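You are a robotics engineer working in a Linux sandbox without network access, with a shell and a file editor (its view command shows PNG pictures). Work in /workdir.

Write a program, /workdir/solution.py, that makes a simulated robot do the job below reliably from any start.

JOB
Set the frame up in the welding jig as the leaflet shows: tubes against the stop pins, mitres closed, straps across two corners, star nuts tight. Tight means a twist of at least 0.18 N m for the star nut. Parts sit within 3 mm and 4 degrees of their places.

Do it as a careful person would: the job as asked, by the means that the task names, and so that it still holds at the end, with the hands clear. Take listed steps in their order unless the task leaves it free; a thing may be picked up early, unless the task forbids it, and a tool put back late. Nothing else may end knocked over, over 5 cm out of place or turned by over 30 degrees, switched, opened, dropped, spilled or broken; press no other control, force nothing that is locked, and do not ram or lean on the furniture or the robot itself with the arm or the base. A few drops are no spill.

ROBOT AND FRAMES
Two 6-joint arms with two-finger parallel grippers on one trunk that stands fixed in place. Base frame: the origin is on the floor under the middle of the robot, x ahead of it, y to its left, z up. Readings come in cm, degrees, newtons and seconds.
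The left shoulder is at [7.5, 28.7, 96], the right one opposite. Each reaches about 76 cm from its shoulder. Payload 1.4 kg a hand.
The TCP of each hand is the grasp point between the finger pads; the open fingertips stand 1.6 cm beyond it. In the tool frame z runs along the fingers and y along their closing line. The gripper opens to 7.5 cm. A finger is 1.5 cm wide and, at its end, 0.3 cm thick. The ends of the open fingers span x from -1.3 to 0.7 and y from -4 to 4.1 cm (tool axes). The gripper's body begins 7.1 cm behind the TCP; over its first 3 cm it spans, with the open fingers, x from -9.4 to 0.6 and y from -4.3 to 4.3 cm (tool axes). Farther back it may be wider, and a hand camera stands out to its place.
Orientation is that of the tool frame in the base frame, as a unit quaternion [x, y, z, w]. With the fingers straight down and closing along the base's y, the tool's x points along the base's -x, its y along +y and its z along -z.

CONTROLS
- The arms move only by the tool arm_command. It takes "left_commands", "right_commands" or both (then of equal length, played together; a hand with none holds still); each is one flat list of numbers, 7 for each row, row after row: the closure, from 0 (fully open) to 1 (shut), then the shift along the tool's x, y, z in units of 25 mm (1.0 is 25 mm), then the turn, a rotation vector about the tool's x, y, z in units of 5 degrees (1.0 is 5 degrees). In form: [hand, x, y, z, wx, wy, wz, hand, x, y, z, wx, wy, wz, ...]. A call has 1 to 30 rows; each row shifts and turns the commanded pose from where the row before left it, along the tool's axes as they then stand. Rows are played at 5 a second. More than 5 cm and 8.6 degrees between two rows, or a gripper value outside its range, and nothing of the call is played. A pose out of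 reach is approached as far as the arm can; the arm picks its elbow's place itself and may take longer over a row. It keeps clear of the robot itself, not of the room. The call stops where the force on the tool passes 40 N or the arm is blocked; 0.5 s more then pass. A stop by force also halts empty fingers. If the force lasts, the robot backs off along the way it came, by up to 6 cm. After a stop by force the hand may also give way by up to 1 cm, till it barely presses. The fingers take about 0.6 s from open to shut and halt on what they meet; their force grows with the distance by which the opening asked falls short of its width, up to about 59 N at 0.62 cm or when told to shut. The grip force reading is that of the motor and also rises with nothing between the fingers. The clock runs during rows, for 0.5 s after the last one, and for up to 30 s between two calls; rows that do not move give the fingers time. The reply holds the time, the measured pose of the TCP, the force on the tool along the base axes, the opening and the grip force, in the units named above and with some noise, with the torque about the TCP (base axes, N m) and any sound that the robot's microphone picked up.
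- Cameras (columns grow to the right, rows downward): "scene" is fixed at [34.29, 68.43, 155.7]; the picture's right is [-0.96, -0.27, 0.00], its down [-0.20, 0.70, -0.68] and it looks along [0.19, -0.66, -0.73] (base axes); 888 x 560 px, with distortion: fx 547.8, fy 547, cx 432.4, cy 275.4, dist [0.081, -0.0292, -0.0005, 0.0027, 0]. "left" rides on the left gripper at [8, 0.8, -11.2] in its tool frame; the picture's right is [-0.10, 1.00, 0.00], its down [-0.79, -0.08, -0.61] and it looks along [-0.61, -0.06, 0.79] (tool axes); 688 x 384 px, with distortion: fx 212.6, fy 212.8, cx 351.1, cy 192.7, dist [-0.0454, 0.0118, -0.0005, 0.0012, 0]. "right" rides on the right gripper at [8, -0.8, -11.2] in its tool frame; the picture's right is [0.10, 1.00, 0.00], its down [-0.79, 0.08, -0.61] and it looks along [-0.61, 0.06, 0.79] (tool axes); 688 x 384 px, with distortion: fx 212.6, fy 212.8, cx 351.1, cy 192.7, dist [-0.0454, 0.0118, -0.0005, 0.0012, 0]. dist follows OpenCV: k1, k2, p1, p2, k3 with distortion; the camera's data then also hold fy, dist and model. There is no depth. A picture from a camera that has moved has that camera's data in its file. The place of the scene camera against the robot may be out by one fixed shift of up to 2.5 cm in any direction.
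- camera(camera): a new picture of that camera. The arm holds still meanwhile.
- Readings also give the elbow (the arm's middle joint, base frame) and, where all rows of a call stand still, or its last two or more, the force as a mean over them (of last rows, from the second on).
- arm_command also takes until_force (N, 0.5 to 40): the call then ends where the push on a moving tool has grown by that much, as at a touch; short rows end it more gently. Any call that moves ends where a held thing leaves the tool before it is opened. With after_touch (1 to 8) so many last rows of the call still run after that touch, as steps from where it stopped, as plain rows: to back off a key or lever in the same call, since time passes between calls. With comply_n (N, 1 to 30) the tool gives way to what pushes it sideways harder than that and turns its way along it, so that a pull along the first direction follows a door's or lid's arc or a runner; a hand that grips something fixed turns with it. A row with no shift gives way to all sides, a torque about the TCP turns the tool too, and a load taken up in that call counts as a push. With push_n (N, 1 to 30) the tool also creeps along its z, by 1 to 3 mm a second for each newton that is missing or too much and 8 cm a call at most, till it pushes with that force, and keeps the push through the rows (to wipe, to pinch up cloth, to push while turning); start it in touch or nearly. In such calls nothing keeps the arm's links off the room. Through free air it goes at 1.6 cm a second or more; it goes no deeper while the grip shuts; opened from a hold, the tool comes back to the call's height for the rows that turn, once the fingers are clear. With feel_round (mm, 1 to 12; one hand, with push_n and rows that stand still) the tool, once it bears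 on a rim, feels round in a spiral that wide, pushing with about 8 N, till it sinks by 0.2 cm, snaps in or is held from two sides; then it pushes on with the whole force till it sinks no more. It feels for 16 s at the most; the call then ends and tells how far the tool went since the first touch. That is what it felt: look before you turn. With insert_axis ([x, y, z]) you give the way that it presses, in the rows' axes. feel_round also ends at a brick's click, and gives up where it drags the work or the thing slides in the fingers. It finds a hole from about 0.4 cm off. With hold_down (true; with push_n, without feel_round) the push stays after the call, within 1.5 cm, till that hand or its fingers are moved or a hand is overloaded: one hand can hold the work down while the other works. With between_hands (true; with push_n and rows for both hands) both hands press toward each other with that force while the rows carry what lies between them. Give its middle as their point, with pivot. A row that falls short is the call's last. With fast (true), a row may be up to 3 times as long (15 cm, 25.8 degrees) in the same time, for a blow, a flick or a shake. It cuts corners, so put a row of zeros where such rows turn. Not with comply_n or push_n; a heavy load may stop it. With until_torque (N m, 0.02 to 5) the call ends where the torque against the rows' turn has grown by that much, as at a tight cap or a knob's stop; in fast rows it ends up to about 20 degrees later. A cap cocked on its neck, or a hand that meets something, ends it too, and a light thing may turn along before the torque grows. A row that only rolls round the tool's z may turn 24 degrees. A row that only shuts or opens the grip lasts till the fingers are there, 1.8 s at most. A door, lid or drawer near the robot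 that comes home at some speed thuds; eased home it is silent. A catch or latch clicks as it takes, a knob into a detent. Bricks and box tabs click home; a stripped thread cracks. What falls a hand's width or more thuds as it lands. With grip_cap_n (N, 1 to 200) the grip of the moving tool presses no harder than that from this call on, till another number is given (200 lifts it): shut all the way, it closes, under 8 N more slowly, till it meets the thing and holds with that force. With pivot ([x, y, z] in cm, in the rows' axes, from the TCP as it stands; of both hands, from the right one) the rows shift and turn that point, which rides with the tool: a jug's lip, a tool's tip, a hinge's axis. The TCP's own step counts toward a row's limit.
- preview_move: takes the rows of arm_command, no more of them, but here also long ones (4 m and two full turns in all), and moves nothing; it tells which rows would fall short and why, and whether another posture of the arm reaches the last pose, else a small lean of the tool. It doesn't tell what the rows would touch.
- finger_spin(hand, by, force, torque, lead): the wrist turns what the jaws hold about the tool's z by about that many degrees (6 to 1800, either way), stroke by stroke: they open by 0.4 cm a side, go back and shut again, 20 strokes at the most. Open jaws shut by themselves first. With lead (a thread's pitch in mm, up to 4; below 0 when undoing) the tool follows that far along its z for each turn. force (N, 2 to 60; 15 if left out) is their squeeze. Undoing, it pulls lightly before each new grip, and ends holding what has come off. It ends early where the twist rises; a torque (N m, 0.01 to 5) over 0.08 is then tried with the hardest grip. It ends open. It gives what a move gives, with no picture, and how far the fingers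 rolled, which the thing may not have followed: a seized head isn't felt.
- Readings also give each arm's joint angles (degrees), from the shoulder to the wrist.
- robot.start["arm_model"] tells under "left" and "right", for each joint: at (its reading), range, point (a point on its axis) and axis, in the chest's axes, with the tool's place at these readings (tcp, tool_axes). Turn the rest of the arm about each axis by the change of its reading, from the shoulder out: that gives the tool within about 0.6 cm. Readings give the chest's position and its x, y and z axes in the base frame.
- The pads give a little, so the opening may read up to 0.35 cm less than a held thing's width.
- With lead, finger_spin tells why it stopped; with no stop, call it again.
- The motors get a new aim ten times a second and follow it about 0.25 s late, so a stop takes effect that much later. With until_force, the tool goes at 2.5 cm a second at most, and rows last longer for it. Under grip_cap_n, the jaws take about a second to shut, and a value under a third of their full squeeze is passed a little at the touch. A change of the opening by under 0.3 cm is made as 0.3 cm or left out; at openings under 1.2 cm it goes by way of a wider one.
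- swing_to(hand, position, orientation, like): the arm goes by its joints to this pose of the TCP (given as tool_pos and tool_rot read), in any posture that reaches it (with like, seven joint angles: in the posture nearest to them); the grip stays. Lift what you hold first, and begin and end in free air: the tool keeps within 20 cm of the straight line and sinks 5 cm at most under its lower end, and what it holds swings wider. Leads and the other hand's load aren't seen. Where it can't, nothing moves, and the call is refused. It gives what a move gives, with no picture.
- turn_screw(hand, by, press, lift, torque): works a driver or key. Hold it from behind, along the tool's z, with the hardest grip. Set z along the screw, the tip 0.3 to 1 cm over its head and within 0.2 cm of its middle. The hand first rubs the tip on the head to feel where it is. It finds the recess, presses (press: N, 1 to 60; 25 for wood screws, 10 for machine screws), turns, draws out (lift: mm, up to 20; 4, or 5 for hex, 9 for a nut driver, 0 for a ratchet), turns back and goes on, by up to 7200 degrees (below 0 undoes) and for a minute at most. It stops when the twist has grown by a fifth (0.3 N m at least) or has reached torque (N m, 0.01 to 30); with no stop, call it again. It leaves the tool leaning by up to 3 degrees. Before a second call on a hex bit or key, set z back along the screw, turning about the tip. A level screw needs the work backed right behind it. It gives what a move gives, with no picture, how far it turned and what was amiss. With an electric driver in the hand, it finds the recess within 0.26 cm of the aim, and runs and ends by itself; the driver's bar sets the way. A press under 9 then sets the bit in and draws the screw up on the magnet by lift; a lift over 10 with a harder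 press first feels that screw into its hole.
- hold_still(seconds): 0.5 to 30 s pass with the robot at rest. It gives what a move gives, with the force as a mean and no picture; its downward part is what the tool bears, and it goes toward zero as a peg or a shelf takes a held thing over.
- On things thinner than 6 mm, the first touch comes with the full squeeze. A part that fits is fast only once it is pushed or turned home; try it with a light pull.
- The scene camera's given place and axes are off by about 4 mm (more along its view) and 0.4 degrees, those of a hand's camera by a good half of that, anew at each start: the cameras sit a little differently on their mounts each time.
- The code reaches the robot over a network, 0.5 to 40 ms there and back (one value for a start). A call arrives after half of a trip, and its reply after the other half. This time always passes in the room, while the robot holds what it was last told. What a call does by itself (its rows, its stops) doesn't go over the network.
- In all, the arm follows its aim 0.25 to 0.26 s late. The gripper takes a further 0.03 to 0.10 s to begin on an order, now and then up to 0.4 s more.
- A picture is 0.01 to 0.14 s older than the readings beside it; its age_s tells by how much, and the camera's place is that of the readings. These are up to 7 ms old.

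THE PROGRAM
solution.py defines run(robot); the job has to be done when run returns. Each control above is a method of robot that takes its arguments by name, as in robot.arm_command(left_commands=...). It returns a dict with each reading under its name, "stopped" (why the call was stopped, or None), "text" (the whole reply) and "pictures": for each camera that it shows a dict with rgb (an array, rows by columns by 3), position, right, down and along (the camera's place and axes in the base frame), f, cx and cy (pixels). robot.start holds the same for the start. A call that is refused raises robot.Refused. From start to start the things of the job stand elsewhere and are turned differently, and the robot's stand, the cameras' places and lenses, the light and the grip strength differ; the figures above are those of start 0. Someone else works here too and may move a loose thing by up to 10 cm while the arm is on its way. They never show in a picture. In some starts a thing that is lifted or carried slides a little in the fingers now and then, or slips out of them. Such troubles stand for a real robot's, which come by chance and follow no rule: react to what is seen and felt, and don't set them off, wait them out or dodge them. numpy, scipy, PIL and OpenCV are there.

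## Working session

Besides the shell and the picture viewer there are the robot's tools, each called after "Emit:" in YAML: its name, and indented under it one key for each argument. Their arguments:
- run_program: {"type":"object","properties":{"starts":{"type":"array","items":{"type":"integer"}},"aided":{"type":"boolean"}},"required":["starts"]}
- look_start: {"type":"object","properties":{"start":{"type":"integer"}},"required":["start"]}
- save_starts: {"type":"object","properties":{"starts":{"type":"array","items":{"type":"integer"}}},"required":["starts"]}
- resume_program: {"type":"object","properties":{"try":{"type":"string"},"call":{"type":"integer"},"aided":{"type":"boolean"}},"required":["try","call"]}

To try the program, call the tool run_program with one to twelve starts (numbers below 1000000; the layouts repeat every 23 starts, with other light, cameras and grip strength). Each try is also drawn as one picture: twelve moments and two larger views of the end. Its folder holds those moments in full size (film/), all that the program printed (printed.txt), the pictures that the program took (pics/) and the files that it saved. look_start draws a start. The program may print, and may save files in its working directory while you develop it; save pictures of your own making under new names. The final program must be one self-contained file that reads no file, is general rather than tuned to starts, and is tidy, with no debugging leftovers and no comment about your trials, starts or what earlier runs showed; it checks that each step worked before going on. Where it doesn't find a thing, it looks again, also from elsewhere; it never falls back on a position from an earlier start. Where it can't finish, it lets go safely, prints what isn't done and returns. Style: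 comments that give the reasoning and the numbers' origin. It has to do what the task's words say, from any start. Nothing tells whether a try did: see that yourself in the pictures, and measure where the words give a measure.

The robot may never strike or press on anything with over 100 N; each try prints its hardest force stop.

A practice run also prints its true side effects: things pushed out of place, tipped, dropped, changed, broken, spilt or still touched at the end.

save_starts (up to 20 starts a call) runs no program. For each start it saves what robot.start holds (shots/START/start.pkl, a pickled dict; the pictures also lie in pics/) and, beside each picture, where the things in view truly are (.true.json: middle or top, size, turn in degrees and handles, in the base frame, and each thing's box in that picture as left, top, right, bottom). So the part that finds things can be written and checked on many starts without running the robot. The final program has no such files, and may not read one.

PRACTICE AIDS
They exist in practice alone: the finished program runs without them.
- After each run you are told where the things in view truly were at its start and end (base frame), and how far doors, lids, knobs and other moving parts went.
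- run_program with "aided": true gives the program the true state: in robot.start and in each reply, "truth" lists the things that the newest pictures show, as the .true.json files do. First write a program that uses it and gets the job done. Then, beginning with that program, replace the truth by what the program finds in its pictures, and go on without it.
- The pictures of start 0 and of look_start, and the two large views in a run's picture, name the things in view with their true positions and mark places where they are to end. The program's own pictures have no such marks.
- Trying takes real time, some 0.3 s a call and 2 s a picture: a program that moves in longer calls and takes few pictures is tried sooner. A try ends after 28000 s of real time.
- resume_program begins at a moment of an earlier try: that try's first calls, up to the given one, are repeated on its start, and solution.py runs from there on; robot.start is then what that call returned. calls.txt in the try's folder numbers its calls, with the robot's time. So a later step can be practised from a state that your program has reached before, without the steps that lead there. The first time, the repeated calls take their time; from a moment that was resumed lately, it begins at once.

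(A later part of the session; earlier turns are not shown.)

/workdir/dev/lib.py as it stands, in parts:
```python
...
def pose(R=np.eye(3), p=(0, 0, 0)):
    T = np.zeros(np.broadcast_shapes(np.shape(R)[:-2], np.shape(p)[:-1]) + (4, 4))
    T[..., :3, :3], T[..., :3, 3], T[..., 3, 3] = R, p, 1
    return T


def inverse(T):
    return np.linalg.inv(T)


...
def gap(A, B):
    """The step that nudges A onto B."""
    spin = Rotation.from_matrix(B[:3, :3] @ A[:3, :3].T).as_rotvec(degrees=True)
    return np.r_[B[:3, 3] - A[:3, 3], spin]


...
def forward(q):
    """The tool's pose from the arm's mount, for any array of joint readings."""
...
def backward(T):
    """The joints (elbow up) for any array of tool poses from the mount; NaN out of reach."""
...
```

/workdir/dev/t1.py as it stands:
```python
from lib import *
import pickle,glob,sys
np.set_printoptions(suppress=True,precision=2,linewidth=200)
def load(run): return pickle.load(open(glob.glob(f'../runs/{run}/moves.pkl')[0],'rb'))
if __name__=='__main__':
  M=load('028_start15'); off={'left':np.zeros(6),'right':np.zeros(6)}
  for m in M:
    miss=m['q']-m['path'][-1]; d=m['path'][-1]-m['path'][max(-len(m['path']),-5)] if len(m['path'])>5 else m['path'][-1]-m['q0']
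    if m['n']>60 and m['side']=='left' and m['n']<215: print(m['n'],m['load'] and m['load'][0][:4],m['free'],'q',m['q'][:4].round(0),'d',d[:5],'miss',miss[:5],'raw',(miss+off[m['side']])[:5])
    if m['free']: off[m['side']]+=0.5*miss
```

```bash
cd /workdir/dev && cat > t2.py <<'E'
from t1 import *
def rawlist(M,side):
    C=pose(); out=[]   # raw = C @ believed
    for m in M:
        if m['side']!=side: continue
        before=forward(m['path'][-1]); raw=C@before
        out.append((m,backward(raw),raw))
        C=raw@inverse(forward(m['aim']))
    return out
if __name__=='__main__':
  for m,a,raw in rawlist(load(sys.argv[1]),sys.argv[2]):
    if len(m['path'])>8: print(m['n'],m['load'] and m['load'][0][:4],m['free'],len(m['path']),'q',m['q'].round(0),'q-raw',m['q']-a,'cart',gap(raw,forward(m['q'])))
E
python3 t2.py 028_start15 left; python3 t2.py 028_start15 right
```

```text
3 None True 19 q [-24.  24.  66.  77.   1.  -0.] q-raw [ 0.23  0.08  0.05 -0.1   0.47  0.05] cart [ 0.04  0.   -0.07 -0.4   0.21  0.08]
7 None True 12 q [-40.  40.  41.  83.   0.  -0.] q-raw [-0.06  0.15 -0.1  -0.1   0.21  0.06] cart [-0.   -0.14 -0.07 -0.17  0.09 -0.18]
9 None True 9 q [-20.  34.  52.  75.  -0.  -0.] q-raw [-0.06  0.14  0.31 -0.09 -0.06  0.04] cart [-0.05 -0.01 -0.25  0.19  0.32 -0.08]
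14 None True 11 q [-10.  20.  99.  51.  12. -20.] q-raw [ 0.11  0.42 -0.22  0.34  0.04  0.31] cart [-0.05  0.09 -0.16  0.09  0.46 -0.2 ]
16 None True 14 q [  5.  55.  51.  74.   2. -24.] q-raw [ 0.08 -0.28  0.44 -0.38  0.22  0.08] cart [ 0.02  0.    0.03 -0.2  -0.24 -0.  ]
18 None True 16 q [45.  5. 92. 75. -0. -0.] q-raw [-0.08  0.05 -0.16  0.22 -0.27  0.1 ] cart [-0.06  0.01  0.05  0.12  0.28 -0.14]
29 None True 17 q [ 24.  29.  67.  81.   4. -93.] q-raw [ 0.1   0.21 -0.13  0.1  -0.07  0.13] cart [-0.02  0.09 -0.09  0.    0.19 -0.03]
32 None True 31 q [36. 28. 74. 53.  2. 66.] q-raw [-0.08  0.1  -0.04  0.23 -0.22  0.17] cart [-0.05 -0.04 -0.07  0.05  0.38 -0.14]
34 None True 11 q [  7.  57.  40.  55. -24.  57.] q-raw [ 0.1  -0.28  0.28 -0.23  0.18  0.06] cart [ 0.    0.06  0.12 -0.11 -0.22 -0.03]
36 None True 21 q [45.  5. 92. 75. -0. -0.] q-raw [-0.13  0.05 -0.21  0.08 -0.25  0.05] cart [ 0.02  0.04  0.07  0.23  0.12 -0.14]
85 None True 15 q [ 14. -24. 146.  16.  15. -54.] q-raw [ 0.35 -0.43 -0.1   0.47  0.21  0.29] cart [-0.1   0.11  0.16  0.06 -0.12  0.  ]
90 None True 19 q [-46.  32.  75.  36.   5. -25.] q-raw [ 0.11 -0.02  0.14 -0.05  0.27 -0.08] cart [-0.01  0.04 -0.05 -0.13  0.24  0.01]
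95 None True 9 q [-37.  16.  99.  24.   6. -23.] q-raw [-0.11  0.14  0.35 -0.03 -0.1   0.06] cart [-0.16  0.04 -0.34  0.36  0.3  -0.09]
100 None True 14 q [-21.   6. 111.  43.   6. -62.] q-raw [-0.44 -0.06  0.44 -0.41 -0.4  -0.34] cart [-0.12 -0.14 -0.18  0.24 -0.09  0.01]
105 None True 24 q [-12.  -8. 126.  44.   0.  55.] q-raw [-0.23 -0.52  0.79 -0.15 -0.14 -0.29] cart [-0.33 -0.02 -0.15  0.06  0.1   0.09]
110 None True 24 q [-17.  41.  63.  45.   6. -62.] q-raw [ 0.09 -0.75  1.34 -0.81  0.09 -0.1 ] cart [-0.14  0.11  0.02 -0.19 -0.16  0.13]
115 None True 26 q [-27.   2. 131.  -3.   1.  51.] q-raw [ 0.02 -0.17  0.54 -0.25 -0.01 -0.02] cart [-0.17  0.1  -0.17  0.04  0.11  0.04]
120 None True 12 q [-50.  23.  93.  26.   2.  40.] q-raw [ 0.01 -0.3   0.94 -0.76  0.12 -0.16] cart [-0.12  0.09 -0.21 -0.21  0.08  0.06]
125 None True 17 q [-38.  59.  51.  50.  -1. -12.] q-raw [-0.13 -0.22  0.36 -0.51 -0.15 -0.34] cart [ 0.02 -0.15  0.06 -0.21 -0.32  0.24]
132 stop True 19 q [-38.   2. 117.  28.   4.  14.] q-raw [-0.06  0.19  0.78  0.49 -0.12 -0.27] cart [-0.49  0.35 -0.67  0.87  1.2   0.23]
137 stop True 20 q [  0.  44.  54.  63.   3. -38.] q-raw [-0.04 -0.39  1.72 -0.46 -0.39  0.08] cart [-0.42  0.08 -0.56  0.39  0.88  0.01]
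142 stop True 18 q [-10.   1. 123.  18.  10. -77.] q-raw [-0.04 -0.19  1.06  0.79 -0.59  0.05] cart [-0.68  0.26 -0.81  0.78  1.53  0.29]
147 stop True 16 q [ -9.  43.  63.  39.   6. -72.] q-raw [ 0.09 -0.52  1.84  0.06  0.08  0.23] cart [-0.65  0.18 -0.72  0.28  1.32 -0.14]
153 stop True 31 q [-37.  12. 102.  59.   1.  48.] q-raw [-0.01 -0.2   1.2  -0.41  0.2  -0.01] cart [-0.36  0.2  -0.43  0.2   0.59 -0.03]
158 stop True 25 q [  9.  13. 106.  28.   5. -21.] q-raw [0.33 0.43 1.56 0.14 0.07 0.18] cart [-0.85  0.11 -1.27 -0.27  2.1   0.14]
163 stop True 12 q [-24.  29.  74.  66.   2. -72.] q-raw [ 0.05 -0.73  2.1  -0.76 -0.33  0.04] cart [-0.42  0.34 -0.51  0.55  0.43  0.08]
168 stop True 22 q [-42.  39.  75.  18.   5.  -1.] q-raw [ 0.09 -0.28  2.13  0.63 -0.   -0.06] cart [-0.73  0.76 -1.38  1.62  1.89  0.13]
173 stop True 23 q [ 13.  24. 113.  23.   6.   7.] q-raw [ 0.47  0.01  1.36 -0.1   0.27  0.56] cart [-0.88  0.09 -0.6  -0.32  1.16 -0.14]
219 None True 22 q [ 36.  63.  50.  66.  -0. -55.] q-raw [ 0.42 -0.96  1.62 -0.55 -0.06 -0.07] cart [-0.43  0.15  0.11 -0.02  0.12  0.49]
228 long True 41 q [-24.  40.  79.  19.   1.  49.] q-raw [ 0.25  0.15  2.4   1.77  0.41 -0.03] cart [-1.46  0.81 -2.25  1.5   4.06 -0.02]
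233 long True 14 q [  3.  -2. 128.  11.   1.  37.] q-raw [ 0.38  0.15  1.77  2.37 -0.31 -0.07] cart [-1.74  0.26 -1.87 -0.05  4.3   0.65]
238 long True 17 q [-21.  36.  66.  47.   4. -48.] q-raw [ 0.28  0.1   2.49  1.15 -0.01 -0.32] cart [-1.11  0.69 -1.83  1.21  3.57  0.55]
243 long True 19 q [-17.  39.  72.  30.   2.  34.] q-raw [ 0.14  0.34  2.4   1.68  0.07 -0.05] cart [-1.47  0.58 -2.32  1.24  4.25  0.13]
248 long True 15 q [ -1.  -4. 127.  29.   1.  55.] q-raw [0.42 0.27 1.48 1.52 0.01 0.11] cart [-1.41  0.27 -1.25  0.12  3.27  0.31]
253 long True 11 q [-24. -11. 132.  12.   5.  10.] q-raw [ 0.14  0.18  1.53  2.71 -0.15 -0.22] cart [-1.41  0.77 -1.88  1.76  4.07  0.4 ]
258 long True 18 q [-45.   0. 123.  26.  -1.  69.] q-raw [-0.18  0.36  1.7   1.46 -0.15 -0.45] cart [-1.07  0.94 -1.59  2.4   2.58  0.28]
268 long True 15 q [-7. 37. 91. 50.  3. 79.] q-raw [ 0.16  0.19  1.54 -0.69 -0.12  0.11] cart [-0.65  0.23 -0.75  0.25  1.02  0.06]
19 None True 26 q [46. 41. 43. 74. -0. -0.] q-raw [ 0.01 -0.46  1.45 -0.78 -0.27 -0.15] cart [-0.12 -0.02 -0.28 -0.01  0.28  0.25]
22 None True 26 q [  57.   41.   64.   44.  -13. -109.] q-raw [-0.1  -0.17  0.73 -0.18  0.08  0.08] cart [-0.   -0.24 -0.29 -0.35  0.2  -0.21]
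25 None True 41 q [53. 62. 40. 57. -2. 88.] q-raw [ 0.17 -0.47  1.02 -0.64  0.09 -0.15] cart [-0.17  0.02 -0.05 -0.01 -0.17  0.27]
28 None True 32 q [-45.   5.  92.  75.   0.  -0.] q-raw [ 0.11  0.47 -0.45 -0.07  0.17 -0.13] cart [ 0.16 -0.17 -0.03 -0.17  0.1   0.21]
38 None True 38 q [ 54.  44.  47.  68.  20. -91.] q-raw [-0.24 -0.19  0.82 -0.52 -0.38 -0.21] cart [ 0.08 -0.11 -0.28  0.02  0.34  0.07]
40 None True 22 q [41. 17. 82. 60. 22. -1.] q-raw [-0.15  0.01  0.38 -0.43  0.01 -0.37] cart [ 0.09 -0.09 -0.16 -0.16 -0.01  0.17]
42 None True 11 q [ 24.  46.  46.  66.   7. -21.] q-raw [-0.05 -0.09 -0.4   0.2   0.04 -0.09] cart [ 0.07 -0.03  0.27  0.05 -0.28  0.03]
44 None True 24 q [-12.   3. 130.  -1.  -3.  57.] q-raw [-0.1   0.28 -0.28  0.08 -0.03 -0.37] cart [ 0.08 -0.1  -0.05 -0.24  0.12  0.17]
49 None True 14 q [  1.  10. 111.  30.   0.  14.] q-raw [-0.28  0.32 -0.25  0.22 -0.19 -0.13] cart [ 0.02 -0.14 -0.09  0.1   0.29 -0.08]
54 None True 10 q [13. 34. 79. 25.  0. 28.] q-raw [-0.17  0.37 -0.99  0.53 -0.23  0.03] cart [ 0.24 -0.04  0.2   0.21 -0.04 -0.04]
59 None True 10 q [27. 38. 71. 20.  2.  2.] q-raw [-0.31  0.26 -0.74  0.74 -0.28  0.07] cart [ 0.14 -0.2   0.06  0.09  0.34 -0.14]
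64 None True 10 q [ 40.  38.  69.  32.   3. -21.] q-raw [-0.2   0.53 -0.56  0.19 -0.15  0.18] cart [ 0.19 -0.02 -0.18  0.08  0.26 -0.24]
69 None True 15 q [  3.  45.  48.  72.   1. -17.] q-raw [ 0.02  1.11 -2.02  1.01  0.03 -0.12] cart [ 0.25  0.01  0.03 -0.06  0.11  0.13]
74 None True 12 q [ 25.  45.  49.  77.   1. -42.] q-raw [-0.36  1.24 -1.67  0.99 -0.26 -0.1 ] cart [ 0.2  -0.14 -0.24 -0.02  0.62 -0.22]
79 None True 26 q [ -0.  21. 103.  15.  -2.  50.] q-raw [ 0.05  0.75 -0.77  0.47 -0.02 -0.26] cart [ 0.15  0.04 -0.24 -0.15  0.45  0.26]
84 None True 17 q [-45.   5.  92.  75.  -0.   0.] q-raw [ 0.5   0.51 -0.72  0.32  0.19  0.68] cart [ 0.3   0.05  0.07  0.02  0.14 -0.2 ]
```

```bash
cd /workdir; ls; wc -l src/*.py dev/*.py; cat dev/build.sh; cat src/00_head.py src/10_parts.py
```

```text
__pycache__
dev
pics
runs
shots
solution.py
src
start0
   109 src/00_head.py
   118 src/10_parts.py
    52 src/15_hand.py
   224 src/20_view.py
   181 src/25_find.py
   269 src/30_arm.py
   173 src/40_plan.py
   159 src/50_bench.py
   148 src/60_hands.py
    23 dev/a1.py
    32 dev/a10.py
    26 dev/a2.py
    16 dev/a3.py
    35 dev/a4.py
    21 dev/a5.py
     7 dev/a6.py
    15 dev/a7.py
    17 dev/a8.py
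    15 dev/a9.py
    20 dev/b1.py
     7 dev/b2.py
    17 dev/b3.py
    17 dev/b4.py
    37 dev/base0.py
    73 dev/c1.py
    19 dev/c2.py
    17 dev/c3.py
    27 dev/c4.py
    37 dev/e1.py
    41 dev/e2.py
    28 dev/e3.py
    63 dev/e4.py
    63 dev/e5.py
    29 dev/e6.py
    28 dev/e7.py
    39 dev/e8.py
    50 dev/e9.py
     8 dev/f1.py
    14 dev/f2.py
    37 dev/g1.py
    18 dev/g2.py
    21 dev/g3.py
    10 dev/g4.py
    21 dev/g5.py
    33 dev/h.py
    15 dev/kin0.py
  1433 dev/lib.py
    64 dev/m.py
    22 dev/p0.py
    16 dev/p1.py
    47 dev/p2.py
    14 dev/r1.py
    13 dev/s1.py
     8 dev/s2.py
    15 dev/s3.py
    33 dev/s4.py
    31 dev/show.py
    53 dev/spy.py
    10 dev/t1.py
    12 dev/t2.py
    70 dev/v0.py
  4270 total
#!/bin/bash
# build.sh [main-file]: library + spy + given main (or the real one)
cd /workdir
if [ -n "$1" ]; then cat src/[0-8]*.py dev/spy.py "$@" > solution.py; else cat src/*.py > solution.py; fi
cat src/[0-8]*.py > dev/lib.py
python3 -m py_compile solution.py
"""Sets a mitred frame up in the welding jig: pins, tubes, straps, star nuts.

Lengths are in cm and angles in degrees.  All places are given in the jig's frame: its
origin is on the table under the plate's middle, x points away from the yellow edge,
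y to the left and z up.  The plate's grid of holes is the yardstick: every picture of a
hand camera that shows it corrects that arm's model.
"""
import cv2
import numpy as np
from scipy import ndimage
from scipy.linalg import block_diag
from scipy.spatial import ConvexHull
from scipy.spatial.transform import Rotation

DEG = np.pi / 180
UP = np.array([0.0, 0.0, 1.0])


class Trouble(Exception):
    """A step did not go as planned; the caller looks again and tries anew."""


# ---------------------------------------------------------------- poses

def turn(axis, angle):
    """Rotation matrices about the x, y or z axis (0, 1, 2), for any array of angles."""
    c, s = np.cos(np.multiply(angle, DEG)), np.sin(np.multiply(angle, DEG))
    i, j = (axis + 1) % 3, (axis + 2) % 3
    R = np.zeros(np.shape(angle) + (3, 3))
    R[..., axis, axis], R[..., i, i], R[..., j, j], R[..., i, j], R[..., j, i] = 1, c, c, -s, s
    return R


def pose(R=np.eye(3), p=(0, 0, 0)):
    T = np.zeros(np.broadcast_shapes(np.shape(R)[:-2], np.shape(p)[:-1]) + (4, 4))
    T[..., :3, :3], T[..., :3, 3], T[..., 3, 3] = R, p, 1
    return T


def inverse(T):
    return np.linalg.inv(T)


def apply(T, points):
    """Points carried by a pose; for an array of poses, all the points by each."""
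    shift = T[:3, 3] if T.ndim == 2 else T[..., None, :3, 3]
    return np.asarray(points) @ np.swapaxes(T[..., :3, :3], -1, -2) + shift


def shifted(T, shift):
    T = T.copy()
    T[..., :3, 3] += shift
    return T


def nudged(T, step):
    """T shifted by step[:3] and turned about its own origin by the rotation vector step[3:]."""
    R = cv2.Rodrigues(np.asarray(step[3:], float) * DEG)[0]
    return pose(R @ T[:3, :3], T[:3, 3] + step[:3])


def gap(A, B):
    """The step that nudges A onto B."""
    spin = Rotation.from_matrix(B[:3, :3] @ A[:3, :3].T).as_rotvec(degrees=True)
    return np.r_[B[:3, 3] - A[:3, 3], spin]


def norm(v):
    return np.linalg.norm(v, axis=-1)


def unit(v):
    return v / np.maximum(norm(v), 1e-9)[..., None]


def heading(v):
    return np.degrees(np.arctan2(v[1], v[0]))


def wrap(angle, period=360):
    return (angle + period / 2) % period - period / 2


def flat(x, y, z, yaw=0.0):
    return pose(turn(2, yaw), (x, y, z))


def circle(count):
    """Unit vectors evenly round the z axis."""
    return turn(2, np.arange(count) * 360 / count)[:, :, 0]


def pointing(yaw, lean=0.0, toward=0.0):
    """Fingers down, turned by yaw, then their tips swung out by lean toward a heading."""
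    return turn(2, toward) @ turn(1, -lean) @ turn(2, yaw - toward) @ turn(1, 180)


def eased(count):
    """Shares of a way, the last being 1, in steps that are half as long at both ends."""
    share = np.arange(1, count + 1) / count
    return 0.5 * share + 0.5 * share ** 2 * (3 - 2 * share)


def slopes(function, count, step=1e-3):
    """A function's value at zero and its Jacobian there."""
    value = function(np.zeros(count))
    return value, np.stack([(function(e) - value) / step for e in np.eye(count) * step], -1)




# ---------------------------------------------------------------- the jig and its parts

def at_height(outline, z):
    return np.c_[outline, np.full(len(outline), z)]


def planes_round(corners):
    """The faces of the corners' convex hull, as rows of outward normal and offset."""
    return np.unique(ConvexHull(corners).equations.round(4), axis=0)


def rounded(length, width, radius):
    arcs = circle(16)[:, :2].reshape(4, 4, 2)
    arcs = np.concatenate([arcs, np.roll(arcs, -1, 0)[:, :1]], 1)
    middles = np.array([(1, 1), (-1, 1), (-1, -1), (1, -1)]) * (length / 2 - radius, width / 2 - radius)
    return (middles[:, None] + radius * arcs).reshape(-1, 2)


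def mitred(length):
    """A tube from above, its long side toward +y."""
    return [(length / 2, 1), (-length / 2, 1), (2 - length / 2, -1), (length / 2 - 2, -1)]


class Prism:
    """An outline in x and y (anticlockwise), drawn out from the height low to high."""

    def __init__(self, corners, low, high):
        corners = np.array(corners, float)[:, :2]
        # Long sides are cut into pieces of 0.5 cm at most: one look at the picture for each.
        self.outline = np.vstack([np.linspace(a, b, int(norm(b - a) / 0.5) + 1, endpoint=False)
                                  for a, b in zip(corners, np.roll(corners, -1, 0))])
        self.low, self.high = low, high
        self.corners = np.vstack([at_height(corners, low), at_height(corners, high)])
        self.points = np.vstack([at_height(self.outline, low), at_height(self.outline, high)])
        self.planes = planes_round(self.corners)
        after = np.roll(self.outline, -1, 0)
        along = at_height(unit(after - self.outline), 0)
        self.rim = np.stack([at_height((self.outline + after) / 2, high), np.cross(along, UP), along])

    def edges(self, eye):
        """All pieces of edge that face the eye, like rim as (points, outward, along)."""
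        middle, normal, along = self.rim
        front, found = ((eye - middle) * normal).sum(1) > 0, []
        for z, way in ((self.high, 1), (self.low, -1)):
            if (eye[2] - z) * way > 0:
                found.append(np.stack([at_height(middle[:, :2], z), normal, along]))
            else:
                found.append(np.stack([at_height(middle[:, :2], z), way * UP + 0 * normal, along])[:, front])
        for z in np.arange(self.low + 0.25, self.high - 0.2, 0.25):
            found.append(np.stack([at_height(self.outline, z), normal + np.roll(normal, 1, 0),
                                   UP + 0 * normal])[:, front != np.roll(front, 1)])
        return np.concatenate(found, 1)

    def blocks(self, eye, points):
        """Which of the points the prism hides from the eye; its outer 0.5 mm do not count."""
        a = self.planes[:, :3] @ eye + self.planes[:, 3] + 0.05
        b = points @ self.planes[:, :3].T + self.planes[:, 3] + 0.05
        share = a / np.where(a == b, 1e-9, a - b)
        return np.where(a > b, share, 0).max(1, initial=0) < np.where(a > b, 1, share).min(1, initial=1)


class Kind:
    """A sort of thing: its prisms (the first has its colour), and circles on its top."""

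    def __init__(self, name, count, tint, prisms, circles=(), period=360):
        self.name, self.count, self.tint, self.prisms, self.period = name, count, tint, prisms, period
        self.top, self.bottom = prisms[0].high, min(prism.low for prism in prisms)
        self.points, self.bore = np.vstack([prism.points for prism in prisms]), max(circles, default=0)
        self.circles = np.concatenate([np.zeros((3, 0, 3))] + [
            np.stack([circle(12) * radius + self.top * UP, circle(12), np.cross(UP, circle(12))])
            for radius in circles], 1)


class Part:
    def __init__(self, kind, T):
        self.kind, self.T = kind, T

    @property
    def place(self):
        return self.T[:3, 3]

    def contains(self, points, margin=0.0):
        planes = self.kind.prisms[0].planes
        return (apply(inverse(self.T), points) @ planes[:, :3].T + planes[:, 3]).max(-1) < margin

    def hides(self, eye, points):
        back = inverse(self.T)
        return np.any([prism.blocks(apply(back, eye), apply(back, points)) for prism in self.kind.prisms], 0)


# All sizes were measured in the hand cameras' pictures, against the holes' pitch of 5 cm.
TABLE_HEIGHT = 74.0
BENCH = np.array([(25.0, -52.0), (78.0, 76.0)])     # base frame; at the right another bench adjoins
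PLATE_TOP, PLATE_HALF, HOLE_RADIUS = 2.6, (10.0, 15.0), 0.8
STUDS = np.array([(-2.5, 7.5), (2.5, -7.5)])
# The holes' rims are eased, so their dark begins 0.4 mm under the plate's top.
HOLES = np.array([(x, y, PLATE_TOP - 0.04) for x in np.arange(-7.5, 8, 5) for y in np.arange(-12.5, 13, 5)
                  if norm(STUDS - (x, y)).min() > 1])
STUD_TOP = PLATE_TOP + 4.7
STAR = circle(36) * (1.67 + 0.22 * np.cos(np.arange(36) * 60 * DEG))[:, None]

# A pin's head is 2.4 cm high; its chamfers make it look a little lower.
PIN = Kind("stop pin", 4, "red", [Prism(circle(24) * 1.24, -1.13, 1.17), Prism(circle(16) * 0.76, -3.2, -1.13)],
           period=15)
LONG = Kind("long tube", 2, "grey", [Prism(mitred(22.35), -1, 1)])
SHORT = Kind("short tube", 2, "grey", [Prism(mitred(12.35), -1, 1)])
TUBES = (LONG, SHORT)
STRAP = Kind("strap", 2, "yellow", [Prism(rounded(9.75, 2.15, 0.87), -0.5, 0.5)], [0.48], 180)
NUT = Kind("star nut", 2, "grey", [Prism(STAR, -0.05, 1.05), Prism(circle(12) * 0.9, -1.05, -0.05)], [0.38, 0.66], 60)
HOLDER = Kind("pin holder", 1, "green", [Prism(rounded(20.8, 5.6, 0.6), -1.2, 1.2)], period=180)
PLATE = Kind("plate", 1, "grey", [Prism(rounded(2 * PLATE_HALF[0], 2 * PLATE_HALF[1], 0.3), 0, PLATE_TOP)])
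STUD = Kind("stud", 2, "grey", [Prism(circle(8) * 0.42, PLATE_TOP + 1.3, STUD_TOP),
                                Prism(circle(6) * 0.8, PLATE_TOP, PLATE_TOP + 1.3)])
STUD.points = np.vstack([at_height(circle(8)[:, :2] * 0.42, z) for z in np.arange(STUD_TOP, PLATE_TOP, -0.8)]
                        + [STUD.prisms[1].points])
JIG = [Part(PLATE, pose())] + [Part(STUD, flat(*stud, 0)) for stud in STUDS]
```

```bash
cd /workdir; cat src/30_arm.py
```

```text
# ---------------------------------------------------------------- the arms

# Link lengths and the elbow's built-in bend, from robot.start["arm_model"].  Joints here
# are: swivel, shoulder, elbow, wrist pitch, wrist yaw and roll, signed alike for both arms.
SHOULDER_OUT, UPPER_ARM, FOREARM, WRIST_LINK, ELBOW_BEND = 2.0, 26.4, 25.22, 7.4, 13.77
WRIST = np.array([-4.4, 0.0, -16.63])       # where yaw and roll axes cross, in the tool's frame
JOINT_LOW = np.array([-140, -85, ELBOW_BEND, -88, -88, -118])
JOINT_HIGH = np.array([140, 118, 175, 88, 88, 118])
# A moving joint trails its aim by its friction over its stiffness (measured, degrees).
TRAIL = np.array([0.26, 0.75, 0.52, 0.36, 0.38, 0.44])

# What the readings miss, as mean and spread of each unknown: the mount's shift and tilt,
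# the joints' zero points, their sag under gravity, the gears' play, the camera's seat, and
# a remainder in each joint that lasts only while the posture does.
MOUNT, ZERO, SAG, PLAY, SEAT, REST = (slice(0, 6), slice(6, 12), slice(12, 16), slice(16, 22),
                                      slice(22, 28), slice(28, 34))
ERROR_MEAN = np.r_[np.zeros(12), 0.3, 0.2, 0.6, -0.4, 0.18, 0.05, 0.03, 0.02, 0.06, 0.05, np.zeros(12)]
ERROR_SPREAD = np.r_[3, 3, 1.5, 1, 1, 4, 0.3, 1, 1, 3, 3, 3, 0.3, 0.4, 0.4, 0.3, 0.05, [0.03] * 5,
                     [0.25] * 3, [0.25] * 3, 0.06, 0.06, 0.08, 0.1, 0.1, 0.1]


def forward(q):
    """The tool's pose from the arm's mount, for any array of joint readings."""
    swivel, shoulder, elbow, pitch, yaw, roll = np.moveaxis(q, -1, 0)
    slants = np.stack([shoulder, shoulder + elbow - ELBOW_BEND, shoulder + elbow + pitch], -1) * DEG
    links = np.array([[UPPER_ARM], [FOREARM], [WRIST_LINK]])
    plane = turn(2, swivel)
    R = plane @ turn(1, shoulder + elbow + pitch) @ turn(0, yaw) @ turn(2, roll)
    return pose(R, plane[..., 0] * (SHOULDER_OUT + np.sin(slants) @ links) + UP * (np.cos(slants) @ links) - R @ WRIST)


def backward(T):
    """The joints (elbow up) for any array of tool poses from the mount; NaN out of reach."""
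    R = T[..., :3, :3]
    wrist = T[..., :3, 3] + R @ WRIST
    swivel = np.degrees(np.arctan2(wrist[..., 1], wrist[..., 0]))
    M = turn(2, -swivel) @ R
    slope = np.arctan2(M[..., 0, 2], M[..., 2, 2]) % (2 * np.pi)
    out = norm(wrist[..., :2]) - SHOULDER_OUT - WRIST_LINK * np.sin(slope)
    high = wrist[..., 2] - WRIST_LINK * np.cos(slope)
    cosine = (out ** 2 + high ** 2 - UPPER_ARM ** 2 - FOREARM ** 2) / (2 * UPPER_ARM * FOREARM)
    bend = np.arccos(np.where(abs(cosine) <= 1, cosine, np.nan))
    shoulder = np.arctan2(out, high) - np.arctan2(FOREARM * np.sin(bend), UPPER_ARM + FOREARM * cosine)
    elbow = bend + ELBOW_BEND * DEG
    return np.stack([swivel * DEG, shoulder, elbow, slope - shoulder - elbow,
                     -np.arcsin(np.clip(M[..., 1, 2], -1, 1)), np.arctan2(M[..., 1, 0], M[..., 1, 1])], -1) / DEG


def joint_room(q):
    """Degrees to the nearest joint's end; each cm of reach left in the elbow counts as 3 degrees."""
    reach = (UPPER_ARM + FOREARM) * (1 - np.cos((q[..., 2] - ELBOW_BEND) / 2 * DEG))
    return np.nan_to_num(np.minimum(np.minimum(q - JOINT_LOW, JOINT_HIGH - q).min(-1), 3 * reach), nan=-99)


class Arm:
    """One arm with its hand and camera, and a Kalman filter of what its readings miss."""

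    def __init__(self, robot, side):
        self.robot, self.side = robot, side
        self.sign = 1 if side == "left" else -1
        model = robot.start["arm_model"][side]
        self.mount = pose(p=(*model["point"][0][:2], robot.start["chest position"][2]))
        self.opening = self.asked = FULL_OPENING
        self.note(robot.start)
        axes = Rotation.from_matrix(np.array(model["tool_axes"]).T).as_matrix()
        self.camera = inverse(pose(axes, robot.start[side + "_tool_pos"])) @ View(robot.start["pictures"][side]).T
        self.base = self.mount                   # the mount in the jig's frame, once that is found
        self.errors, self.spread = ERROR_MEAN.copy(), np.diag(ERROR_SPREAD ** 2)
        self.slack = np.zeros(6)                 # on which flank of its gear each joint lies, -1 to 1
        self.q_seen = self.q
        self.aim = None                          # the commanded pose, where it is known
        self.load = None                         # the held part, with its pose in the tool's frame
        self.wood = None                         # the bench's hues in this camera
        self.find_seat(View(robot.start["pictures"][side]))
        self.field = View(robot.start["pictures"][side])         # what the camera sees past the open hand
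        self.field.paint(self.field.free, hand_solids(FULL_OPENING), self.lens(), 6)
        self.field.free = ndimage.minimum_filter(self.field.free, 15, mode="constant")

    # ---- readings and the model

    def note(self, reply):
        """Takes in a reply.  The joints read to 0.1 degree only; the tool's place refines them."""
        j = reply[self.side + "_joint angles"]
        q = np.array([-self.sign * j[0], j[1], j[3], j[4], -self.sign * (j[5] - 90), -self.sign * j[6]])
        place = np.array(reply[self.side + "_tool_pos"]) - self.mount[:3, 3]
        miss, J = slopes(lambda s: forward(q + s)[:3, 3] - place, 6)
        self.q = q - np.linalg.solve(J.T @ J + 0.1 * np.eye(6), J.T @ miss)
        self.opening, self.reply = reply[self.side + "_opening"], reply
        return reply

    def bent(self, q, errors):
        """What the joints truly are beyond their readings q."""
        upper, fore, hand = np.sin(np.radians([q[..., 1], q[..., 1] + q[..., 2] - ELBOW_BEND, q[..., 1:4].sum(-1)]))
        none = np.zeros_like(upper)
        weight = np.stack([none, upper + 0.6 * fore + 0.1 * hand, fore + 0.2 * hand, hand,
                           np.sin(q[..., 4] * DEG), none], -1)
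        return errors[ZERO] + errors[REST] + weight * np.r_[0, errors[SAG], 0] - errors[PLAY] * self.slack

    def tool(self, q=None, errors=None):
        """The tool's true pose at the readings q, or now."""
        q, errors = self.q if q is None else q, self.errors if errors is None else errors
        return nudged(self.base, errors[MOUNT]) @ forward(q + self.bent(q, errors))

    def lens(self, errors=None):
        """The camera's true pose in the tool's frame."""
        return nudged(self.camera, (self.errors if errors is None else errors)[SEAT])

    def joints(self, T):
        """The readings at which the tool truly is at T (any array of poses)."""
        true = backward(inverse(nudged(self.base, self.errors[MOUNT])) @ T)
        return true - self.bent(true - self.errors[ZERO], self.errors)

    def play(self, T):
        """How many degrees of joint travel are left at any array of tool poses; below 0 out of reach."""
        # The slab that carries the arms ends 10 cm ahead of their mounts; the other arm waits 60 cm aside.
        ahead = apply(inverse(self.base) @ T, [WRIST, self.camera[:3, 3], (0, 0, 0)])
        clear = (ahead[..., 0] > (17, 14, 18)).all(-1) & (self.sign * ahead[..., 2, 1] > -50)
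        return np.where(clear, joint_room(self.joints(T)), -99)

    def holding(self, goal, shift):
        """The tool's pose that has the load so far from the goal."""
        return shifted(goal @ inverse(self.load.T), shift)

    def over(self, goal):
        """How high the load is over the goal."""
        return (self.tool() @ self.load.T - goal)[2, 3]

    def picture(self):
        view = View(self.robot.camera(camera=self.side)["pictures"][self.side])
        view.T = self.tool() @ self.lens()
        view.paint(view.free, hand_solids(self.opening), self.lens(), 2)
        return view

    def find_seat(self, view):
        """Measures how the camera sits on the hand, by the outline of the wide open fingers."""
        points, outward, along = finger_outline(FULL_OPENING)
        view.free[:] = 1
        prior, seat = inverse(self.spread[SEAT, SEAT]), self.errors[SEAT].copy()
        for reach in (7, 4, 3, 2, 2):
            found, normal, rise = find_edges(view, view.grey, points, outward, along, reach, nudged(self.camera, seat))
            misses, J = slopes(lambda s: ((view.project(points, nudged(self.camera, seat + s)) - found)
                                          * normal).sum(1), 6)
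            step, info, _ = robust_step(misses, J, np.clip(rise / 3 - 0.5, 0, 1), prior,
                                        seat - self.errors[SEAT], reach / 2.5)
            seat += step
        self.errors[SEAT], self.spread[SEAT, SEAT] = seat, inverse(prior + info)

    def learn(self, view, holes):
        """Corrects the view's pose and the arm's model by the holes; says whether any were seen."""
        keep = np.ones(len(self.errors))
        keep[REST] = np.exp(-norm(self.q - self.q_seen) / 15 - 0.3)
        self.q_seen = self.q
        self.errors = ERROR_MEAN + keep * (self.errors - ERROR_MEAN)
        self.spread = self.spread * np.outer(keep, keep) + np.diag((1 - keep ** 2) * ERROR_SPREAD ** 2)
        view.T = expected = self.tool() @ self.lens()
        _, H = slopes(lambda s: gap(expected, self.tool(errors=self.errors + s) @ self.lens(self.errors + s)),
                      len(self.errors))
        doubt = H @ self.spread @ H.T
        info = sight_plate(view, holes, doubt)
        if info is not None:
            gain = self.spread @ H.T @ inverse(doubt)
            self.errors = self.errors + gain @ gap(expected, view.T)
            self.spread = self.spread - gain @ (doubt - inverse(inverse(doubt) + info)) @ gain.T
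        view.tool, view.doubt = view.T @ inverse(self.lens()), H @ self.spread @ H.T
        return info is not None

    def anchor(self, view):
        """Finds the plate anywhere in a view and takes its frame from then on; says whether it did."""
        T = search_plate(view)
        if T is None:
            return False
        # The mount stands upright, so only the place and the heading are taken over.
        seen = view.T @ inverse(T)
        self.base = inverse(flat(seen[0, 3], seen[1, 3], TABLE_HEIGHT, heading(seen[:3, 0]))) @ self.mount
        return self.learn(view, HOLES)

    # ---- moving

    def swing(self, q):
        """Goes to the readings q through free air, which also fixes the commanded pose anew."""
        T = self.mount @ forward(q)
        s = -self.sign
        like = [s * q[0], q[1], 0, q[2], q[3], 90 + s * q[4], s * q[5]]
        before = self.q
        try:
            reply = self.note(self.robot.swing_to(
                hand=self.side, position=T[:3, 3].tolist(), like=[float(a) for a in like],
                orientation=Rotation.from_matrix(T[:3, :3]).as_quat().tolist()))
        except self.robot.Refused as refusal:
            raise Trouble(f"the {self.side} arm may not swing there: {refusal}")
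        self.slack = np.clip(self.slack + (self.q - before) / 0.2, -1, 1)
        self.aim = None if reply["stopped"] else forward(q)

    def send(self, aims, openings=None, **options):
        """Plays joint aims as rows, five a second."""
        if self.aim is None:
            self.aim = forward(self.q)
        openings = np.broadcast_to(self.asked if openings is None else openings, len(aims))
        rows = []
        for q, opening in zip(aims, openings):
            step = inverse(self.aim) @ forward(q)
            # Rows count to two decimals; rounding here keeps the commanded pose known exactly.
            row = np.round(gap(pose(), step) / (2.5, 2.5, 2.5, 5, 5, 5), 2)
            self.aim = self.aim @ nudged(pose(), row * (2.5, 2.5, 2.5, 5, 5, 5))
            rows.append([round(1 - opening / FULL_OPENING, 2), *row])
        self.asked = openings[-1]
        for first in range(0, len(rows), 30):
            try:
                reply = self.note(self.robot.arm_command(
                    **{self.side + "_commands": np.ravel(rows[first:first + 30]).tolist()}, **options))
            except self.robot.Refused as refusal:
                self.aim = None
                raise Trouble(f"the {self.side} arm refused a move: {refusal}")
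            if reply["stopped"]:
                self.aim = None
                raise Trouble(f"the {self.side} arm was stopped: {reply['stopped']}")

    def follow(self, path, openings=None, free=True):
        """Leads the joints along a path of readings, aiming ahead of each by what it trails."""
        path = np.array(path)
        if joint_room(path).min() < 0.2:
            raise Trouble(f"the {self.side} arm cannot reach there")
        before, passed, lead, aims = self.q, self.q, np.zeros(6), []
        for q in path:
            moves = abs(q - passed) > 0.04
            lead = np.where(moves, np.sign(q - passed), lead)
            self.slack = np.clip(self.slack + (q - before) / 0.2, -1, 1)
            passed, before = np.where(moves, q, passed), q
            aims.append(q + lead * TRAIL)
        # A row to arrive, then the aim goes back to where friction holds the joints both ways.
        self.send(np.clip([*aims, aims[-1], path[-1]], JOINT_LOW + 0.3, JOINT_HIGH - 0.3), openings)
        if free:        # in free air, half of a miss is chance and half a drift of the commanded pose
            self.aim = forward(backward(self.aim) - 0.5 * (path[-1] - self.q))

    def sweep(self, *stations, opening=None, speed=15.0):
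        """Moves the joints evenly from station to station, easing in and out; opens on the way."""
        stations = np.array([self.q, *stations])
        fine = np.linspace(0, len(stations) - 1, 20 * len(stations))
        path = np.stack([np.interp(fine, np.arange(len(stations)), joint) for joint in stations.T], -1)
        poses = forward(path)
        steps = np.array([gap(A, B) for A, B in zip(poses, poses[1:])])
        # Rows per step; a turn of 1.8 degrees counts like 1 cm, as in the rows' own limits.
        size = np.max([norm(steps[:, :3]), norm(steps[:, 3:]) / 1.8, abs(np.diff(path[:, :3], axis=0)).max(1) / 1.5], 0)
        rows = np.r_[0, np.cumsum(size * 5 / speed + 1e-6)]
        # Two rows at rest follow, since a picture is a little older than the readings beside it.
        at = np.r_[eased(int(rows[-1]) + 2), 1, 1] * rows[-1]
        self.follow(np.stack([np.interp(at, rows, joint) for joint in path.T], -1), opening)

    def glide(self, T, speed=8.0, free=True):
        """Moves the tool straight to T at about speed cm/s."""
        start = self.tool()
        step = gap(start, T)
        count = int(max(norm(step[:3]), norm(step[3:]) / 2.5) * 5 / speed) + 1
        self.follow(self.joints(np.array([nudged(start, s * step) for s in eased(count)])), free=free)

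    def settle(self, T, within, point=(0, 0, 0), tries=8):
        """Corrects till a point of the tool is that near to where T has it; height counts a third.

        Each correction ends about 1.2 mm off at random, so the measure is eased with every try.
        """
        for done in range(tries):
            if norm((apply(T, point) - apply(self.tool(), point)) * (1, 1, 0.33)) < within * (1 + done / 8):
                return
            self.glide(T)

    def grip(self, opening):
        """Opens or shuts the fingers to this width while the arm stands; returns the width read."""
        self.send([backward(self.aim)], opening)
        return self.opening
```

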